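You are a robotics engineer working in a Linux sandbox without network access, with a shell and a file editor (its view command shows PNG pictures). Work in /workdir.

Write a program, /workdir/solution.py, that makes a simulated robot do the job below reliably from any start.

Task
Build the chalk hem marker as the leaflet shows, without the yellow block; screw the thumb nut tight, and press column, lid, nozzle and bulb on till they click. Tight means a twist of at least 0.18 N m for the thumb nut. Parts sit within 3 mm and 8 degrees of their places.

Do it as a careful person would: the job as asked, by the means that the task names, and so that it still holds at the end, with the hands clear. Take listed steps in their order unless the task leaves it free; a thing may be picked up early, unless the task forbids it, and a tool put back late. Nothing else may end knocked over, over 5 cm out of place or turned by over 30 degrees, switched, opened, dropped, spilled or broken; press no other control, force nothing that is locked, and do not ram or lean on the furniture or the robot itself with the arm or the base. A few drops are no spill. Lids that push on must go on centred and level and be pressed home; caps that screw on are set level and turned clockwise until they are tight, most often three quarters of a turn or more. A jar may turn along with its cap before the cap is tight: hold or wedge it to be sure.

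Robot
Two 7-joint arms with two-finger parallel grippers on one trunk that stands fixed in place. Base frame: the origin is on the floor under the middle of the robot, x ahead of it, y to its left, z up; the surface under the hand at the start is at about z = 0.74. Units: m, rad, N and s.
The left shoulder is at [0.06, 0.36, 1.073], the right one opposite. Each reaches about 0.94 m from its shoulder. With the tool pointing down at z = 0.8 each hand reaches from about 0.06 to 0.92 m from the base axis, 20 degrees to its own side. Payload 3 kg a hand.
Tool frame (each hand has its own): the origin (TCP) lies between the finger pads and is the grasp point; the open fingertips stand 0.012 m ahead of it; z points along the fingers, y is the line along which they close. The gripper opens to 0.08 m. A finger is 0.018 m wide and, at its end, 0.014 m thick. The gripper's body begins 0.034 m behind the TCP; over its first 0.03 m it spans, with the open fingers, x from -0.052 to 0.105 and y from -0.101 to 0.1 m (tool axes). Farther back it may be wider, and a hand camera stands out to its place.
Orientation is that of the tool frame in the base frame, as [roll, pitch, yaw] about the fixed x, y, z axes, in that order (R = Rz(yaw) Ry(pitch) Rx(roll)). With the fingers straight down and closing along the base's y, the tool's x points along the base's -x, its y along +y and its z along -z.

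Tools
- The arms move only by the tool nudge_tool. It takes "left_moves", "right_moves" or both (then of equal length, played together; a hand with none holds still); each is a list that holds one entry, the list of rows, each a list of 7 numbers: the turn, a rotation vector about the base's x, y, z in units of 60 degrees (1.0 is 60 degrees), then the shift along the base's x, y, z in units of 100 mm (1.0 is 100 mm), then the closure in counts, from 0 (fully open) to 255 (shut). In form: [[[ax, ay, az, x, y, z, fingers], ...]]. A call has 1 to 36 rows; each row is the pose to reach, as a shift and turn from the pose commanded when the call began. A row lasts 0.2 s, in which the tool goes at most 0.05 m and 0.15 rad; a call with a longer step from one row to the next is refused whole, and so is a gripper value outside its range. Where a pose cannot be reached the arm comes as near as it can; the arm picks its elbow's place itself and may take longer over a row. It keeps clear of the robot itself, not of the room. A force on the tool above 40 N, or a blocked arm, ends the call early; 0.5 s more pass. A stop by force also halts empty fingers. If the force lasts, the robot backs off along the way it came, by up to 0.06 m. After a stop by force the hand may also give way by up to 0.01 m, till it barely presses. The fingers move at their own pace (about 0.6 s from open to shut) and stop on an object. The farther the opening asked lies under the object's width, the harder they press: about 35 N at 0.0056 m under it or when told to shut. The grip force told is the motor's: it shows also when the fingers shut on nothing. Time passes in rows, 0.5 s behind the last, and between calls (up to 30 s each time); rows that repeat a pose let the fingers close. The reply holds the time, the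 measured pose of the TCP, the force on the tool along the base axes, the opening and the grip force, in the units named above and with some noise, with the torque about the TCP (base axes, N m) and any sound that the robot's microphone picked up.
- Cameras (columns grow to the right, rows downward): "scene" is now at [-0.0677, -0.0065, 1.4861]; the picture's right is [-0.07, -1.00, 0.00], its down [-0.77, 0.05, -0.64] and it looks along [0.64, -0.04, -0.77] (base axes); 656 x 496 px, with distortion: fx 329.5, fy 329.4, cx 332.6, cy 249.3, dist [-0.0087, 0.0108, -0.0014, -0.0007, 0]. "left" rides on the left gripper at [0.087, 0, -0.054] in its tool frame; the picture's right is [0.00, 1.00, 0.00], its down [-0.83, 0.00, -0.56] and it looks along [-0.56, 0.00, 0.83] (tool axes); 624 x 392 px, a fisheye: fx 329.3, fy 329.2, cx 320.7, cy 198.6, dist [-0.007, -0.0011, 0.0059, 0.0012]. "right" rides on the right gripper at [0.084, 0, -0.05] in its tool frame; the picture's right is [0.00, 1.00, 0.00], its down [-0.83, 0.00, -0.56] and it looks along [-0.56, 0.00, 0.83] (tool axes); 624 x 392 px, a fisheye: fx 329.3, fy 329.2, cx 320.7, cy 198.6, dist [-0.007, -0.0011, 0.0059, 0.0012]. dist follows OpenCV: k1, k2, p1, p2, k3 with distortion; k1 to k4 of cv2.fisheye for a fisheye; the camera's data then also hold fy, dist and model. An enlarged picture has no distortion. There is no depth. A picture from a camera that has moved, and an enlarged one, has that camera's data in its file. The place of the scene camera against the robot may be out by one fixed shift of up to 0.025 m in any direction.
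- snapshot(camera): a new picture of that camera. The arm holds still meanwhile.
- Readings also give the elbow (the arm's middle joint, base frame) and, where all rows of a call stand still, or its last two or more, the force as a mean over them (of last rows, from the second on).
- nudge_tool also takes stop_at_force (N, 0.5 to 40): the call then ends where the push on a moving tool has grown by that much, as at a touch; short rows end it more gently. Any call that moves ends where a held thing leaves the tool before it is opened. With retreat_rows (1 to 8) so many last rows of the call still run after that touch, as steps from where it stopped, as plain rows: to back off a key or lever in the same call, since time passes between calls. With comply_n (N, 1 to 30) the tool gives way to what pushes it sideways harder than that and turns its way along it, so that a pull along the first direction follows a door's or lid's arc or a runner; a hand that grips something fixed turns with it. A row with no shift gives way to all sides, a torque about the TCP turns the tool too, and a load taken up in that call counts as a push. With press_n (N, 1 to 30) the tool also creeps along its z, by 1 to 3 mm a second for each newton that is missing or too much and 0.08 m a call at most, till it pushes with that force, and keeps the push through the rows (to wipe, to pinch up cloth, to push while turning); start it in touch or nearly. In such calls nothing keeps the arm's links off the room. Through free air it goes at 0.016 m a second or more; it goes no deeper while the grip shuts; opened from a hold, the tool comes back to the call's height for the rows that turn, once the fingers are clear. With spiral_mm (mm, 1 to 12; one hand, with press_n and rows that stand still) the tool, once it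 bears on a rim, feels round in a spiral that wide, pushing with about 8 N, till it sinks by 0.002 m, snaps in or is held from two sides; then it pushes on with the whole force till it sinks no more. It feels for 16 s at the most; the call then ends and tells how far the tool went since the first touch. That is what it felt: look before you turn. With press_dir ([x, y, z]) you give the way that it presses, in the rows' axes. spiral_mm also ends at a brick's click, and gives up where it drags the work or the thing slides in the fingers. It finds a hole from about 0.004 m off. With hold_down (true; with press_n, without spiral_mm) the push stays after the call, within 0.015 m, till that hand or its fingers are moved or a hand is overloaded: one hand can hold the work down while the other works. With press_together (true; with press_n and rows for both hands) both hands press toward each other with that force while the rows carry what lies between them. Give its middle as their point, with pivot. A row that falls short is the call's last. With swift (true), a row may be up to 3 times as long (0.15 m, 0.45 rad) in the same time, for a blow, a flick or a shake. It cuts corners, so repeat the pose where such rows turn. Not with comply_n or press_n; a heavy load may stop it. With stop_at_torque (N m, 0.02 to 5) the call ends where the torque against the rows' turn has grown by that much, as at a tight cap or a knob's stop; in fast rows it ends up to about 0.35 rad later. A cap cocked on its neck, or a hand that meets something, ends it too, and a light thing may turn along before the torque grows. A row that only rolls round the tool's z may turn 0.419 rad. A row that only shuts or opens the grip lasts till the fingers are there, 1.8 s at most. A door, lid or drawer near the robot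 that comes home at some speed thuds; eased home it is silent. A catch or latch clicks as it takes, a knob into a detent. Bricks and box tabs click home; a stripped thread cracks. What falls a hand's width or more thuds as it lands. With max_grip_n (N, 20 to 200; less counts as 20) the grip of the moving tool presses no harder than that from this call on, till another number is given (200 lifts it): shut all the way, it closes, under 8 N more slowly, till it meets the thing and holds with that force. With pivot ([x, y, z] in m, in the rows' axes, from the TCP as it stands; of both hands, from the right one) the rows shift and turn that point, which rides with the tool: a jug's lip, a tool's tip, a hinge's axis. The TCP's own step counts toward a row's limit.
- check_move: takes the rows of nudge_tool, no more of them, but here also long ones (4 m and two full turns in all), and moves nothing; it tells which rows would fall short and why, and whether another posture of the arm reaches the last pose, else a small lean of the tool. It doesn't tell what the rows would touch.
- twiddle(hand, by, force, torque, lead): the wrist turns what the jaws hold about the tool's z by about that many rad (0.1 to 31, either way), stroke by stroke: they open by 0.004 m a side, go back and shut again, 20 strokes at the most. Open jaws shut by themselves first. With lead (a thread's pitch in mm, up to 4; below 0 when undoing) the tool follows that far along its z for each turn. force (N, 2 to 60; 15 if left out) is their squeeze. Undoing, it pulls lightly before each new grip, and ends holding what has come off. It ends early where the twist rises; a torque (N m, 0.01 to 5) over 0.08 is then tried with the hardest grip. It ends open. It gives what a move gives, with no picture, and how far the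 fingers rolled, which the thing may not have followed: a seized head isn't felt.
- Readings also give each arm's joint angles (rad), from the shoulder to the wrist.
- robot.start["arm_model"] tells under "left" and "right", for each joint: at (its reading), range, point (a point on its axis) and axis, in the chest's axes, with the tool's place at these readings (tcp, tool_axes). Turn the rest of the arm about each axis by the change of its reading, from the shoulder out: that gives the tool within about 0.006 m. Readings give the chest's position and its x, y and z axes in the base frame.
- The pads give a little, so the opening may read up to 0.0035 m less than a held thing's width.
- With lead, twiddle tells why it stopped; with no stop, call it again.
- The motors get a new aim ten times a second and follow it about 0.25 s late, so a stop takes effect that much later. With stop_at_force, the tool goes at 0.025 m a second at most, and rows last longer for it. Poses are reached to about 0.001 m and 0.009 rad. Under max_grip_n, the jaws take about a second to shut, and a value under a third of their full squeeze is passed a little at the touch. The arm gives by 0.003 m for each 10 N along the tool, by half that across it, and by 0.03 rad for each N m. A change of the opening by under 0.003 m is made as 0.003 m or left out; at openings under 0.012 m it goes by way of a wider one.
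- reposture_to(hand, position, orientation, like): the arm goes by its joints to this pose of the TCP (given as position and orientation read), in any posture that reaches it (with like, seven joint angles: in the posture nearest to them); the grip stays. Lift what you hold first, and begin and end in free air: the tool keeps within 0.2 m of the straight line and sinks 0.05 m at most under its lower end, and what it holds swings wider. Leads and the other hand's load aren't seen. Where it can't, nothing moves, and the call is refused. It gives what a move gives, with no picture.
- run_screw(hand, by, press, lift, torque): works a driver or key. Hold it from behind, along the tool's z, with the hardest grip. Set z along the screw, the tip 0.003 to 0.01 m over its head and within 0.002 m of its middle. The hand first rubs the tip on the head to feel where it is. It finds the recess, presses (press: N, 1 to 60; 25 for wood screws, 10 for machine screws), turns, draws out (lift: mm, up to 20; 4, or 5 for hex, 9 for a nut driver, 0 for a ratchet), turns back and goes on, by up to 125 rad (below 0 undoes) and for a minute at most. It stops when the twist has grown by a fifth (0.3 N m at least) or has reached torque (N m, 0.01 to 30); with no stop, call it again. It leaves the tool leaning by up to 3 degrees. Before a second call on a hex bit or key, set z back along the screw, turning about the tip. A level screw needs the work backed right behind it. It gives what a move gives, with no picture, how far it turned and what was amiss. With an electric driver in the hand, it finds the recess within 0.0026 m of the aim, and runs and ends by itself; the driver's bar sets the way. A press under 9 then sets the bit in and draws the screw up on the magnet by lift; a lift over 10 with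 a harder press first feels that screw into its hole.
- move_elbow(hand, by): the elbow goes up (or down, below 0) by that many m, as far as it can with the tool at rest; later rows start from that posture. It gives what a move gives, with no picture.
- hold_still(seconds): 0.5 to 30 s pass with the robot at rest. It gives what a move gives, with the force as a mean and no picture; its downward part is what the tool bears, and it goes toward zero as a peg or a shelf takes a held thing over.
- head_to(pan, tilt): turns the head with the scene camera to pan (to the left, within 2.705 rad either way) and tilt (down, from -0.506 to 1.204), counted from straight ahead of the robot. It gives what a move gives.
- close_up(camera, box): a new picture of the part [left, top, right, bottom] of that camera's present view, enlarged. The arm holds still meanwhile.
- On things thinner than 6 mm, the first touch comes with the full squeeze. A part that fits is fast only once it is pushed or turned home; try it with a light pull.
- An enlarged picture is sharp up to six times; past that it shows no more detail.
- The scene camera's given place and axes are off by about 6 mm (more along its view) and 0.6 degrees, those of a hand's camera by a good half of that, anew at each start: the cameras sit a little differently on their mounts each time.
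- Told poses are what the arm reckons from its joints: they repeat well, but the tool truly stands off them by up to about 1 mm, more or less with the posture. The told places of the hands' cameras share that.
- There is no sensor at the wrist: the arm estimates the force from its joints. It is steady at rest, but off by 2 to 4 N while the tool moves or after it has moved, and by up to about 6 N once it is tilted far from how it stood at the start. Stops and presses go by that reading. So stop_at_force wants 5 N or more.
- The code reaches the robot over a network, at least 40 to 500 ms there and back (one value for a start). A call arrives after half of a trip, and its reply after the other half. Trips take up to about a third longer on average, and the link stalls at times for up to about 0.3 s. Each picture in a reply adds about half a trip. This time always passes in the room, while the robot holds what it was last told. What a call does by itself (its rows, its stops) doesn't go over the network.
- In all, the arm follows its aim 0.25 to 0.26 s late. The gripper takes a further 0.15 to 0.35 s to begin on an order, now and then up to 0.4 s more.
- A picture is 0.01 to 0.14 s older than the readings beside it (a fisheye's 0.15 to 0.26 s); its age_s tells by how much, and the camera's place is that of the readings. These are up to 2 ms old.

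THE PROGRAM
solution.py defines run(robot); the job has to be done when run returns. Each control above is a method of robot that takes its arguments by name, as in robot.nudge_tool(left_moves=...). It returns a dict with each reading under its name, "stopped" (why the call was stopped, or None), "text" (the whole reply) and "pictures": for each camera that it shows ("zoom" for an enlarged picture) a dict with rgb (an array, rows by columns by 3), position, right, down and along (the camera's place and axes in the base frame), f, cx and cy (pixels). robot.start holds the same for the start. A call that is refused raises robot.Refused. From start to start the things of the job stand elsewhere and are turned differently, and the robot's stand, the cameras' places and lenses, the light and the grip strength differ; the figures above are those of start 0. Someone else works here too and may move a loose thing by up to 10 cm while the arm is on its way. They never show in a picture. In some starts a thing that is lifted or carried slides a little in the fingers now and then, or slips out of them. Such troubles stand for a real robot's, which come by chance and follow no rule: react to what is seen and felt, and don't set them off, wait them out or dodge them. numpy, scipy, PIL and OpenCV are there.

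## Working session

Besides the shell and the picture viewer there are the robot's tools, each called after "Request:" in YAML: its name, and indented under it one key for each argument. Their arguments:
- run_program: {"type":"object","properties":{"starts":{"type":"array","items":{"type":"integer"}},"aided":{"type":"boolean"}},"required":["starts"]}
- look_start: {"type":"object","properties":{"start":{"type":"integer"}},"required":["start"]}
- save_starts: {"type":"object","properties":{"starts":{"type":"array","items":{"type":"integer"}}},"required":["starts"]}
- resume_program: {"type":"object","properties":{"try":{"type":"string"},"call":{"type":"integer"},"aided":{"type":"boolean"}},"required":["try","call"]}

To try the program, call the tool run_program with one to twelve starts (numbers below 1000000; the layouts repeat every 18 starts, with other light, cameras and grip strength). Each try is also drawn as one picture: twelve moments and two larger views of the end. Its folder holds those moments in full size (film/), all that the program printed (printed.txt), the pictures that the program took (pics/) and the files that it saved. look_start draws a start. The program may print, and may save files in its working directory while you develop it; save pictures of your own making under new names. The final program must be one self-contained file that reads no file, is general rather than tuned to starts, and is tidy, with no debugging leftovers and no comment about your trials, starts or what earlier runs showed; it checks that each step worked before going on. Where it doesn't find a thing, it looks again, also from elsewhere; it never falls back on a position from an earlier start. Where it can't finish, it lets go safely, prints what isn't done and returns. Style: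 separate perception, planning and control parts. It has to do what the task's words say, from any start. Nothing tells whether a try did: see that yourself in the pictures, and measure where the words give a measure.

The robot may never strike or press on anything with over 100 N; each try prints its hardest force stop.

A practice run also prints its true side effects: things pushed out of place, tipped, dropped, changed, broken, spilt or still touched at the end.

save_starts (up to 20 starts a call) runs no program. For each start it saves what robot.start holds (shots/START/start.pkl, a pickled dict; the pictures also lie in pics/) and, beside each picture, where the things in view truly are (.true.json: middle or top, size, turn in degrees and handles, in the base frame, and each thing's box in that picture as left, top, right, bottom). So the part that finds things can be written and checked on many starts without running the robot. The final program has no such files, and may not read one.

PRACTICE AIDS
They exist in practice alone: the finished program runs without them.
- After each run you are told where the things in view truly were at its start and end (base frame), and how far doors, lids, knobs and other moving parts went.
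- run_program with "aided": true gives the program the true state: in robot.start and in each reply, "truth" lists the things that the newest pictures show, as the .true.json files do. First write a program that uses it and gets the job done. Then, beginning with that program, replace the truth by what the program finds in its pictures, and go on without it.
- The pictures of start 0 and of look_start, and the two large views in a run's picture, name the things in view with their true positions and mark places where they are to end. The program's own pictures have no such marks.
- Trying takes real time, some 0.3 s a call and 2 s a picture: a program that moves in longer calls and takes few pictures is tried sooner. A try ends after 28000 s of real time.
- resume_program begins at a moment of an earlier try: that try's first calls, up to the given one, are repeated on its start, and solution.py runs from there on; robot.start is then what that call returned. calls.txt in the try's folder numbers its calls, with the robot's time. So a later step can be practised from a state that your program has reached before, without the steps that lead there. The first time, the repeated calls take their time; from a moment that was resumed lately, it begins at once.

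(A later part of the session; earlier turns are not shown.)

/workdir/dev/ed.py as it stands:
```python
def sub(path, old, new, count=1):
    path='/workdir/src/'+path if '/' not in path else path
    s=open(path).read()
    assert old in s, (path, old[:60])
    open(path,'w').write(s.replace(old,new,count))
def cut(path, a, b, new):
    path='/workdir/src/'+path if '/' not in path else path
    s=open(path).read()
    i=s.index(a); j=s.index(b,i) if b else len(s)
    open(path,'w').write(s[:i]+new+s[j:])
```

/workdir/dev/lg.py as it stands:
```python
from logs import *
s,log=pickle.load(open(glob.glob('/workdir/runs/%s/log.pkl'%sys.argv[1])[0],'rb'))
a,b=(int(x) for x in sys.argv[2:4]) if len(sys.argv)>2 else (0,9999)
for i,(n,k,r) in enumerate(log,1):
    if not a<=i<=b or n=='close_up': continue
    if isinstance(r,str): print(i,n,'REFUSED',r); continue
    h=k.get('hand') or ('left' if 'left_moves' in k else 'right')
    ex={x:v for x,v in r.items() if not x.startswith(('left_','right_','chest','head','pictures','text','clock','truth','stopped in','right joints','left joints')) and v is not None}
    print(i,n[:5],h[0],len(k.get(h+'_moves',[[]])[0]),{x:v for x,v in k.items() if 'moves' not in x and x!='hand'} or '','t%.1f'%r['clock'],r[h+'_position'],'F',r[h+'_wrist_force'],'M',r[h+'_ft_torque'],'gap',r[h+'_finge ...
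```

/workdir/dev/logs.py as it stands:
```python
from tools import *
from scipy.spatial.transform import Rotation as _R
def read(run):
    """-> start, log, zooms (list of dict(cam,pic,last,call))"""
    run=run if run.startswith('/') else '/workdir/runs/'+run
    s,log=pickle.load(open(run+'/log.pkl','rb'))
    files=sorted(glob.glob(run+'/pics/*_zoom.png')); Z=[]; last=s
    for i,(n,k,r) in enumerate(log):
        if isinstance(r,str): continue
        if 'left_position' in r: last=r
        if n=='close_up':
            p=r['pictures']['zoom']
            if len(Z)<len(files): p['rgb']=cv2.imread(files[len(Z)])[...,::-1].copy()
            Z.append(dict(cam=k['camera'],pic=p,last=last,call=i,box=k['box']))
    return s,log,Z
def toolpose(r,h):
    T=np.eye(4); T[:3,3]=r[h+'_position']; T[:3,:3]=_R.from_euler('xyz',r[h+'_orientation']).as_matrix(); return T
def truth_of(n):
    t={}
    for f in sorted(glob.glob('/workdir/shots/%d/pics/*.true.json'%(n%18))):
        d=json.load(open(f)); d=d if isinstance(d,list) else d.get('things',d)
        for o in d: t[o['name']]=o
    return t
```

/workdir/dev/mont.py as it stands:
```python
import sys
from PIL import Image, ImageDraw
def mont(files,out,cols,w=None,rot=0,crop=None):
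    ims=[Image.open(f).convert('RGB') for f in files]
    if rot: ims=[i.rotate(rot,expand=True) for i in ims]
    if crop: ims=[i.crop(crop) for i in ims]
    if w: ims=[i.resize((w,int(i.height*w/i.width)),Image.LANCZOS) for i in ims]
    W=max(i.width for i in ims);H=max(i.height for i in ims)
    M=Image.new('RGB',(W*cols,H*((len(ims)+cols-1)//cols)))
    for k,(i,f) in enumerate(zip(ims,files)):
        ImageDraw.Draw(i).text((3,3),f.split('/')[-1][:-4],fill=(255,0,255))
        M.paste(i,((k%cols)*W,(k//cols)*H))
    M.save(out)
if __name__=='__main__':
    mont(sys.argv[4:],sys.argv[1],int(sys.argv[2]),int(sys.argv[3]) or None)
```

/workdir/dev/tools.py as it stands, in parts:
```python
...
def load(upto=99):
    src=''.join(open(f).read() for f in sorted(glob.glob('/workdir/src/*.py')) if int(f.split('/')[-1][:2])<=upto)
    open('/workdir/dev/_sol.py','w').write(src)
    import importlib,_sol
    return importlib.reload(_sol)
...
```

```bash
cd /workdir
cd dev; python3 lg.py 016_start13 1 3 j | cut -c1-400; python3 - <<'E'
import pickle
s,log=pickle.load(open('/workdir/runs/016_start13/log.pkl','rb'))
print({k:s[k] for k in s if k.startswith(('left_p','right_p','left_o','right_o','right_j','left_j'))})
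print(log[1][2]['text'][-400:])
E
grep -v "twist 4.4" ../runs/016_start7/notes.txt | cut -c1-150 | sed -n '/===== nut/,$p'
```

```text
1 nudge l 12  t3.1 [0.4302, 0.5397, 1.04] F [-1.0, -1.3, -1.7] M [0.11, -0.19, 0.07] gap 0.0799 0.1 [-0.2 -0.4 -0.3  2.6 -0.1  1.  -0.3] 
2 nudge r 14  t6.4 [0.4564, -0.4997, 1.038] F [3.1, 3.5, -0.4] M [-0.12, 0.16, 0.17] gap 0.0799 0.1 [-0.1 -0.4 -0.2  2.5 -0.1  1.  -0.3] {'stopped': 'stopped in row 13 (right hand): the force on the tool passed its limit at 40 N (the readings are from after the stop); the commanded pose is now the measured one', 'stops so far': '1, the hardest at 40 N'}
{'left_position': [0.513, 0.2559, 0.9978], 'left_orientation': [3.141, 0.0, 3.142], 'left_joint angles': [0.134, -0.148, 0.093, 2.443, 0.017, 0.846, 0.213], 'right_position': [0.6501, -0.2449, 1.0313], 'right_orientation': [3.142, -0.002, -3.14], 'right_joint angles': [0.112, 0.195, 0.086, 1.92, -0.019, 1.026, 0.204]}
nts allow a turn about the tool's z of: [3.142, -4.014]
chest position: [0.0, 0.0001, 1.0729]
chest axes: [[1.0, -0.0001, 0.0], [0.0001, 1.0, -0.0001], [0.0, 0.0001, 1.0]]
head pan, tilt: [0.094, 0.78]
stops so far: 1, the hardest at 40 N
stopped in row 13 (right hand): the force on the tool passed its limit at 40 N (the readings are from after the stop); the commanded pose is now the measured one
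[124] ===== nut t=286
[124] plan nut left True 1.0 slant 0 0 tcp [ 0.  0. 16.]
[127] inspect nut (0.88, array([ 1.6,  0.5, -0.3]), 0.1)
[130] grasp nut False 0.0288 41.3 d0.0 -0.3 -0.1 r-0.1 -0.0 -0.1
[133] held nut 0.84 d-1.3 0.0 1.7 r-0.2 0.2 -0.1
[134] guide column 0.95 121 d0.5 -0.9 0.0 r-0.0 -0.0 -0.1
[137] down True d0.8 0.6 4.4 r-0.0 0.0 0.2 [0.0, 0.1, 1.6] None
[184] twist 0.16 0.0286 0.14 [0.5945 0.0632 0.8907] None
[186] twist 0.16 0.0286 -0.03 [0.5951 0.0628 0.8905] None
[188] twist 0.16 0.0286 0.03 [0.5946 0.0631 0.8905] None
[190] twist 0.16 0.0286 0.03 [0.5943 0.0643 0.8903] None
[192] twist 0.16 0.0286 0.0 [0.5954 0.0635 0.8913] None
[194] twist 0.16 0.0286 -0.07 [0.5953 0.0636 0.8909] None
[196] twist 0.16 0.0286 0.0 [0.5959 0.0648 0.891 ] None
[198] twist 0.16 0.0286 0.03 [0.5951 0.0634 0.891 ] None
[200] twist 0.16 0.0286 0.07 [0.5949 0.0638 0.891 ] None
[202] twist 0.16 0.0283 0.02 [0.5958 0.065  0.8911] None
[210] twist 0.16 0.0291 0.35 [0.5961 0.0623 0.8907] None
[212] twist 0.16 0.0288 0.15 [0.5958 0.0624 0.8908] None
[214] twist 0.16 0.0286 0.44 [0.5955 0.0626 0.8908] None
[217] seated nut 0.86 0.8 334 d1.8 -0.5 -1.8 r0.0 -0.0 0.0
[217] ===== jar t=474
[217] plan jar right True 0.3 slant 0 0 tcp [ 0.  0. 35.]
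[220] inspect jar (0.84, array([ 1.1, -1. , -0.5]), 0.2)
[223] grasp jar False 0.0308 41.0 d-0.3 -0.2 0.0 r-0.1 -0.2 -0.0
[226] held jar 0.82 d0.3 0.1 0.3 r-0.1 0.4 -0.1
[227] guide carriage 0.56 193 d-0.1 -1.2 0.0 r0.0 0.0 -0.2
[230] down True d-0.2 0.3 -0.2 r0.2 -0.2 0.3 [-0.7, 2.1, 2.0] None
[233] seated jar 0.86 0.82 348 d0.4 0.7 -0.5 r0.1 0.1 0.0
[233] ===== sieve t=508
[233] plan sieve right True 0.7 slant 0 0 tcp [ 0.  0. 16.]
[235] inspect sieve (0.82, array([ 2.1, -0.3, -0.3]), 0.2)
[238] grasp sieve False 0.0182 40.7 d0.4 0.6 0.0 r0.1 0.1 0.0
[241] held sieve 0.91 d0.3 -0.0 0.4 r0.2 0.1 0.2
[242] guide jar 0.84 254 d1.1 0.8 0.0 r-0.0 0.0 0.0
[245] down False d0.7 0.2 13.2 r0.2 -0.1 -0.1 [-1.9, 2.5, 1.1] None
[248] seated sieve 0.79 0.75 245 d-1.4 -0.3 -0.7 r0.3 -0.2 -0.0
[248] ===== lid t=540
[248] plan lid right True 0.5 slant 12 12 tcp [-0.6  0.  16.9]
[250] inspect lid (0.9, array([ 1.8, -0.5, -0.9]), 0.2)
[253] grasp lid False 0.033 40.8 d0.1 0.3 0.0 r-0.1 0.1 0.0
[256] held lid 0.84 d0.5 -0.1 0.6 r0.2 0.0 0.1
[257] guide jar 0.86 329 d-0.5 -1.5 0.0 r0.0 0.0 0.0
[261] down True d0.4 0.3 0.6 r-0.2 -0.2 -0.0 [-1.5, 2.4, 0.2] None
[262] press 22 d0.0 -0.2 -1.0 r0.4 -0.1 0.1 [-2.6, 1.3, 1.8] snap
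[265] seated lid 0.92 0.89 350 d0.8 0.3 -0.6 r0.1 -0.0 0.0
[265] ===== nozzle t=575
[269] study nozzle [[(0.96, 90), (0.88, 90)], [(0.96, 90), (0.88, 90)]] d0.6 -0.1 0.4 r0.2 -0.1 -0.3
[269] plan nozzle right False 1.4 slant 5 4 tcp [ 9.  0. 41.]
[271] inspect nozzle (0.94, array([-0.8, -0.2, -0.4]), 90.3)
[274] grasp nozzle False 0.0174 41.1 d-0.2 -0.0 -0.7 r0.1 0.1 0.1
[278] held nozzle 0.67 d-0.0 -0.6 -0.1 r1.0 0.1 0.8
[280] set down True d0.2 0.0 -0.1 r0.4 -0.2 0.2
[286] study nozzle [[(0.92, 90), (0.98, 91)], [(0.91, 90), (0.99, 91)]] d-0.5 -0.4 0.1 r0.4 0.5 0.0
[286] plan nozzle right False 4.5 slant 35 51 tcp [ 9.9 -0.  41.7]
[288] inspect nozzle (0.99, array([0.1, 0. , 0.2]), 90.3)
[291] grasp nozzle False 0.0174 41.7 d0.5 -0.3 0.2 r0.2 0.0 -0.0
[294] held nozzle 0.93 d-0.0 0.3 -0.0 r-1.1 -0.6 -0.4
[296] set down False d0.4 0.1 -1.2 r-0.1 0.2 -0.0
[298] plan nozzle right True 0.2 slant 12 12 tcp [ 0.   0.6 46.9]
[300] inspect nozzle (0.78, array([ 0.1, -2.1, -0.7]), 0.7)
[303] grasp nozzle False 0.0176 40.4 d-0.1 -0.1 -0.1 r0.1 -0.0 -0.3
[306] held nozzle 0.79 d0.2 -0.1 0.2 r0.2 -0.1 -0.2
[307] guide carriage 0.69 111 d0.1 1.3 0.0 r0.0 -0.0 0.5
[310] down True d0.3 -0.7 9.3 r0.0 0.2 -0.0 [-1.6, 1.2, 0.3] None
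[311] feel d-0.0 3.7 3.6 r-2.1 0.6 -0.1 {'stopped': 'stopped in row 3 (right hand): it sank and bears again, or is held from two sides; the commanded 
[312] press 22 d-0.1 -0.2 -3.2 r0.1 0.1 -0.1 [-1.0, 1.3, 2.6] snap
[315] seated nozzle 0.7 0.74 361 d-0.8 0.2 0.5 r-2.9 1.2 -0.8
[315] ===== pipe t=703
[319] study pipe [[(0.71, 24), (0.69, 9)], [(0.72, 25), (0.86, 24)]] d-1.1 -0.1 -2.0 r-0.9 0.9 0.7
[319] plan pipe right True 1.9 slant 24 0 tcp [ 0.  0. 25.]
[321] inspect pipe (0.84, array([-0.8, -0.4, -0.8]), 24.1)
[324] grasp pipe False 0.0529 40.7 d0.2 -0.4 -0.5 r0.0 -0.3 -0.2
[327] held pipe 0.99 d0.1 0.1 0.2 r0.0 1.1 0.1
[328] guide lid 0.9 360 d-0.6 -0.1 0.0 r0.0 0.0 0.0
[328] guide nozzle 0.37 322 d1.1 0.4 0.0 r-0.0 -0.0 -0.6
[332] down False d0.5 0.1 -0.6 r-0.5 -0.2 -0.0 [-0.4, 1.5, 5.8] None
[335] seated pipe 0.97 0.93 287 d0.4 0.2 -0.6 r-0.5 0.4 0.2
[335] ===== bulb t=747
[341] study bulb [[(0.98, 78), (0.94, 79)], [(0.98, 78), (0.93, 78)]] d1.2 0.1 0.2 r0.1 -0.4 0.3
[341] plan bulb left True 2.7 slant 19 60 tcp [ 5.  -3.3 42.6]
[343] inspect bulb (0.86, array([-0.9, -0.5, -0.3]), 78.0)
[345] grasp bulb True 0.056 0.1 d4.2 -4.6 12.1 r-0.8 -0.7 -0.0
[347] TROUBLE the fingers did not close on the bulb
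[355] refresh 0.79 {'yellow block': (0.95, 3), 'bulb': (0.91, 3)} missing []
[358] on guide 0.01 d0.5 0.8 0.4 r-0.0 0.2 -0.0
[362] study bulb [[(0.98, 78), (0.91, 78)], [(0.98, 78), (0.92, 79)]] d1.3 0.3 0.2 r1.1 -0.1 -0.0
[362] plan bulb left True 2.7 slant 19 60 tcp [ 5.   3.3 42.6]
[364] inspect bulb (0.86, array([-0.6, -0. , -0.7]), 78.0)
[366] grasp bulb True 0.056 0.0 d4.3 -3.5 10.6 r-0.9 -0.5 0.2
[368] TROUBLE the fingers did not close on the bulb
[376] refresh 0.8 {'yellow block': (0.95, 3), 'bulb': (0.92, 3)} missing []
[379] on guide 0.01 d0.4 -0.6 8.3 r0.0 -0.5 -0.0
[383] study bulb [[(0.98, 78), (0.92, 79)], [(0.98, 78), (0.92, 78)]] d1.7 0.2 0.3 r0.1 -0.3 0.2
[383] plan bulb left True 2.8 slant 19 60 tcp [-5.   2.5 40.8]
[385] inspect bulb (0.85, array([ 0.8, -0.5,  0.3]), 77.6)
[388] grasp bulb False 0.0258 40.2 d0.8 -0.8 3.4 r-0.3 -0.3 0.1
[391] held bulb 0.92 d1.1 -5.0 1.1 r4.6 -2.0 -6.9
[392] guide carriage 0.43 67 d2.1 -6.5 0.0 r-0.0 -0.0 -0.6
[395] down True d-0.2 -0.3 8.3 r0.1 0.1 0.3 [-1.6, -1.9, 0.1] None
[396] feel d0.6 3.1 -0.4 r0.3 0.4 0.9 {'stopped': 'stopped in row 3 (left hand): it sank and bears again, or is held from two sides; the commanded pos
[397] press 22 d-0.4 0.2 -1.1 r0.2 -0.2 0.2 [-1.7, -1.6, -0.5] snap
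[400] seated bulb 0.94 0.93 336 d0.2 3.9 -1.9 r-0.2 0.1 -0.0
```

View /workdir/runs/016_start13/film.png

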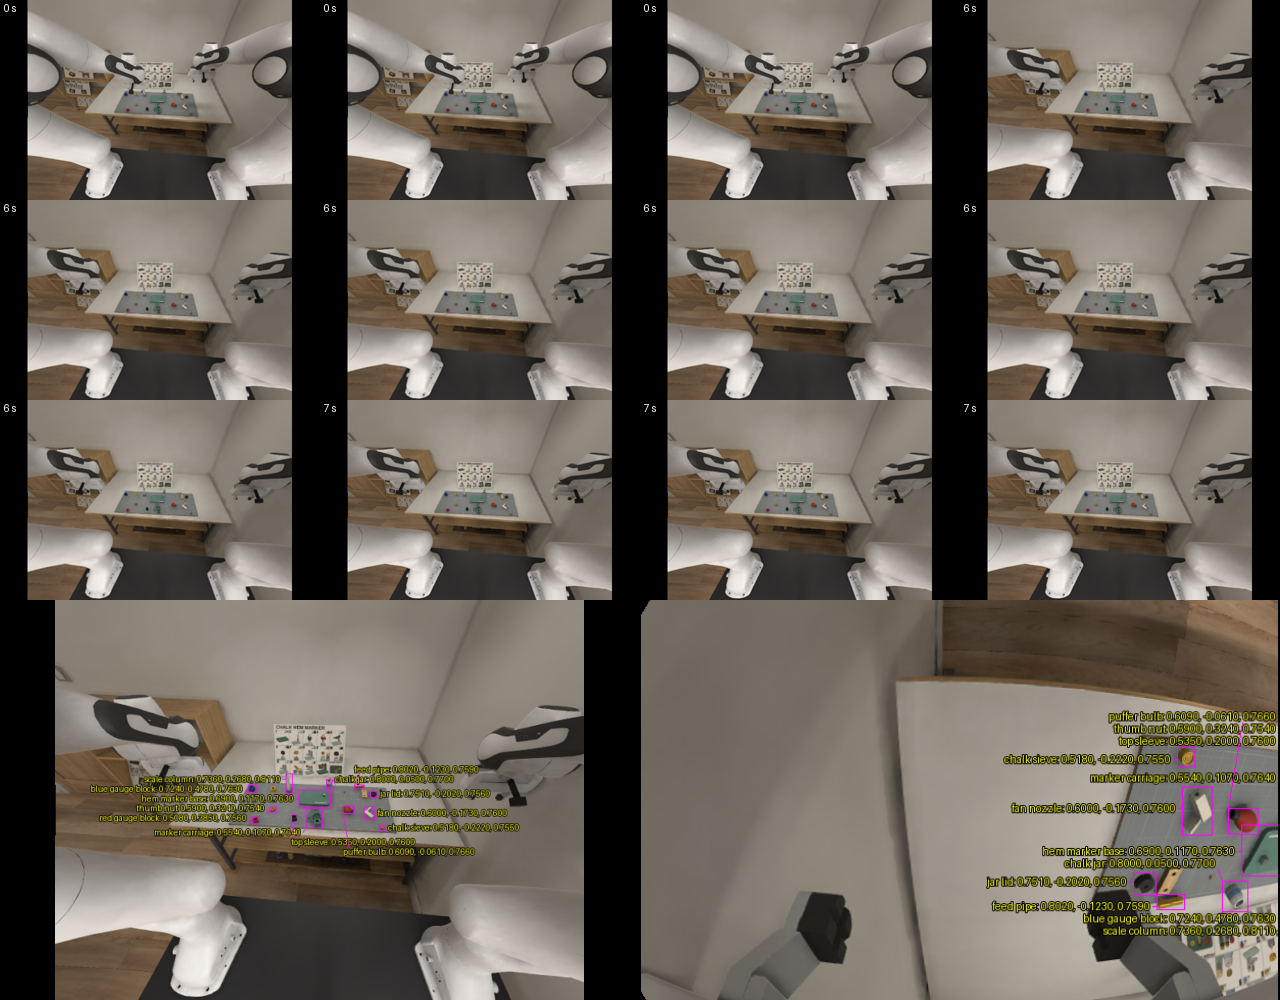

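```bash
cd /workdir && python3 dev/mont.py pics/a.png 3 533 runs/016_start13/film/*11*.* $(ls shots/{0,5,6,7,10}/pics/*scene.png) 2>&1 | tail -1; ls runs/016_start13/film | head -20; cd dev; python3 lg.py 016_start17 1 999 j | grep -B1 -A1 "limit at\|blocked\|stopped in row.*short" | cut -c1-420 | head -30; grep -n -B3 "TROUBLE the right" ../runs/016_start17/notes.txt | cut -c1-160
```

```text
00_0s.png
01_0s.png
02_0s.png
03_6s.png
04_6s.png
05_6s.png
06_6s.png
07_6s.png
08_6s.png
09_7s.png
10_7s.png
11_7s.png
287 nudge r 3  t643.9 [0.5659, -0.3837, 0.7804] F [-2.0, 0.8, 0.4] M [0.09, -0.48, 0.21] gap 0.0176 30.3 [ 2.4 -0.7 -2.3  2.2 -1.5  1.1 -0.6] 
288 nudge r 19  t647.1 [0.5124, -0.3709, 0.8205] F [-0.4, 1.4, 2.0] M [-0.24, 0.09, 0.01] gap 0.0176 30.2 [ 1.5 -1.1 -1.9  2.4 -0.8  0.7 -1.4] {'stopped': 'stopped in row 12 (right hand): the arm was blocked; the commanded pose is now the measured one', 'the right forearm leant on something, up to 58 N': '', 'stops so far': 1}
289 nudge r 17  t648.4 [0.5119, -0.3694, 0.8227] F [0.5, 1.5, 1.2] M [-0.16, 0.37, -0.06] gap 0.0176 30.2 [ 1.5 -1.1 -1.9  2.4 -0.8  0.7 -1.4] {'stopped': 'stopped in row 2 (right hand): the arm was blocked; the commanded pose is now the measured one', 'the right forearm leant on something, up to 34 N': '', 'stops so far': 2}
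290 nudge r 17  t649.6 [0.5113, -0.3692, 0.8248] F [0.2, 2.5, 2.1] M [-0.35, 0.19, -0.04] gap 0.0176 29.9 [ 1.5 -1.1 -1.9  2.4 -0.8  0.7 -1.4] {'stopped': 'stopped in row 3 (right hand): the arm was blocked; the commanded pose is now the measured one', 'the right forearm leant on something, up to 28 N': '', 'stops so far': 3}
291 nudge r 17  t653.8 [0.5667, -0.3833, 0.7884] F [-2.2, 0.3, 3.4] M [0.45, -0.43, 0.17] gap 0.0176 30.3 [ 2.4 -0.7 -2.3  2.2 -1.4  1.1 -0.7] {'the right forearm leant on something, up to 10 N': '', 'stops so far': 3}
110-[281] plan nozzle right False 3.7 slant 34 51 tcp [ 9.9 -0.  44.7]
111-[283] inspect nozzle (0.94, array([-0.2, -0.4, -0.7]), 90.0)
112-[286] grasp nozzle False 0.0176 29.9 d-0.3 -0.1 -0.7 r-0.2 -0.1 0.1
113:[288] TROUBLE the right hand was stopped on its way
114:[289] TROUBLE the right hand was stopped on its way
115:[290] TROUBLE the right hand was stopped on its way
```

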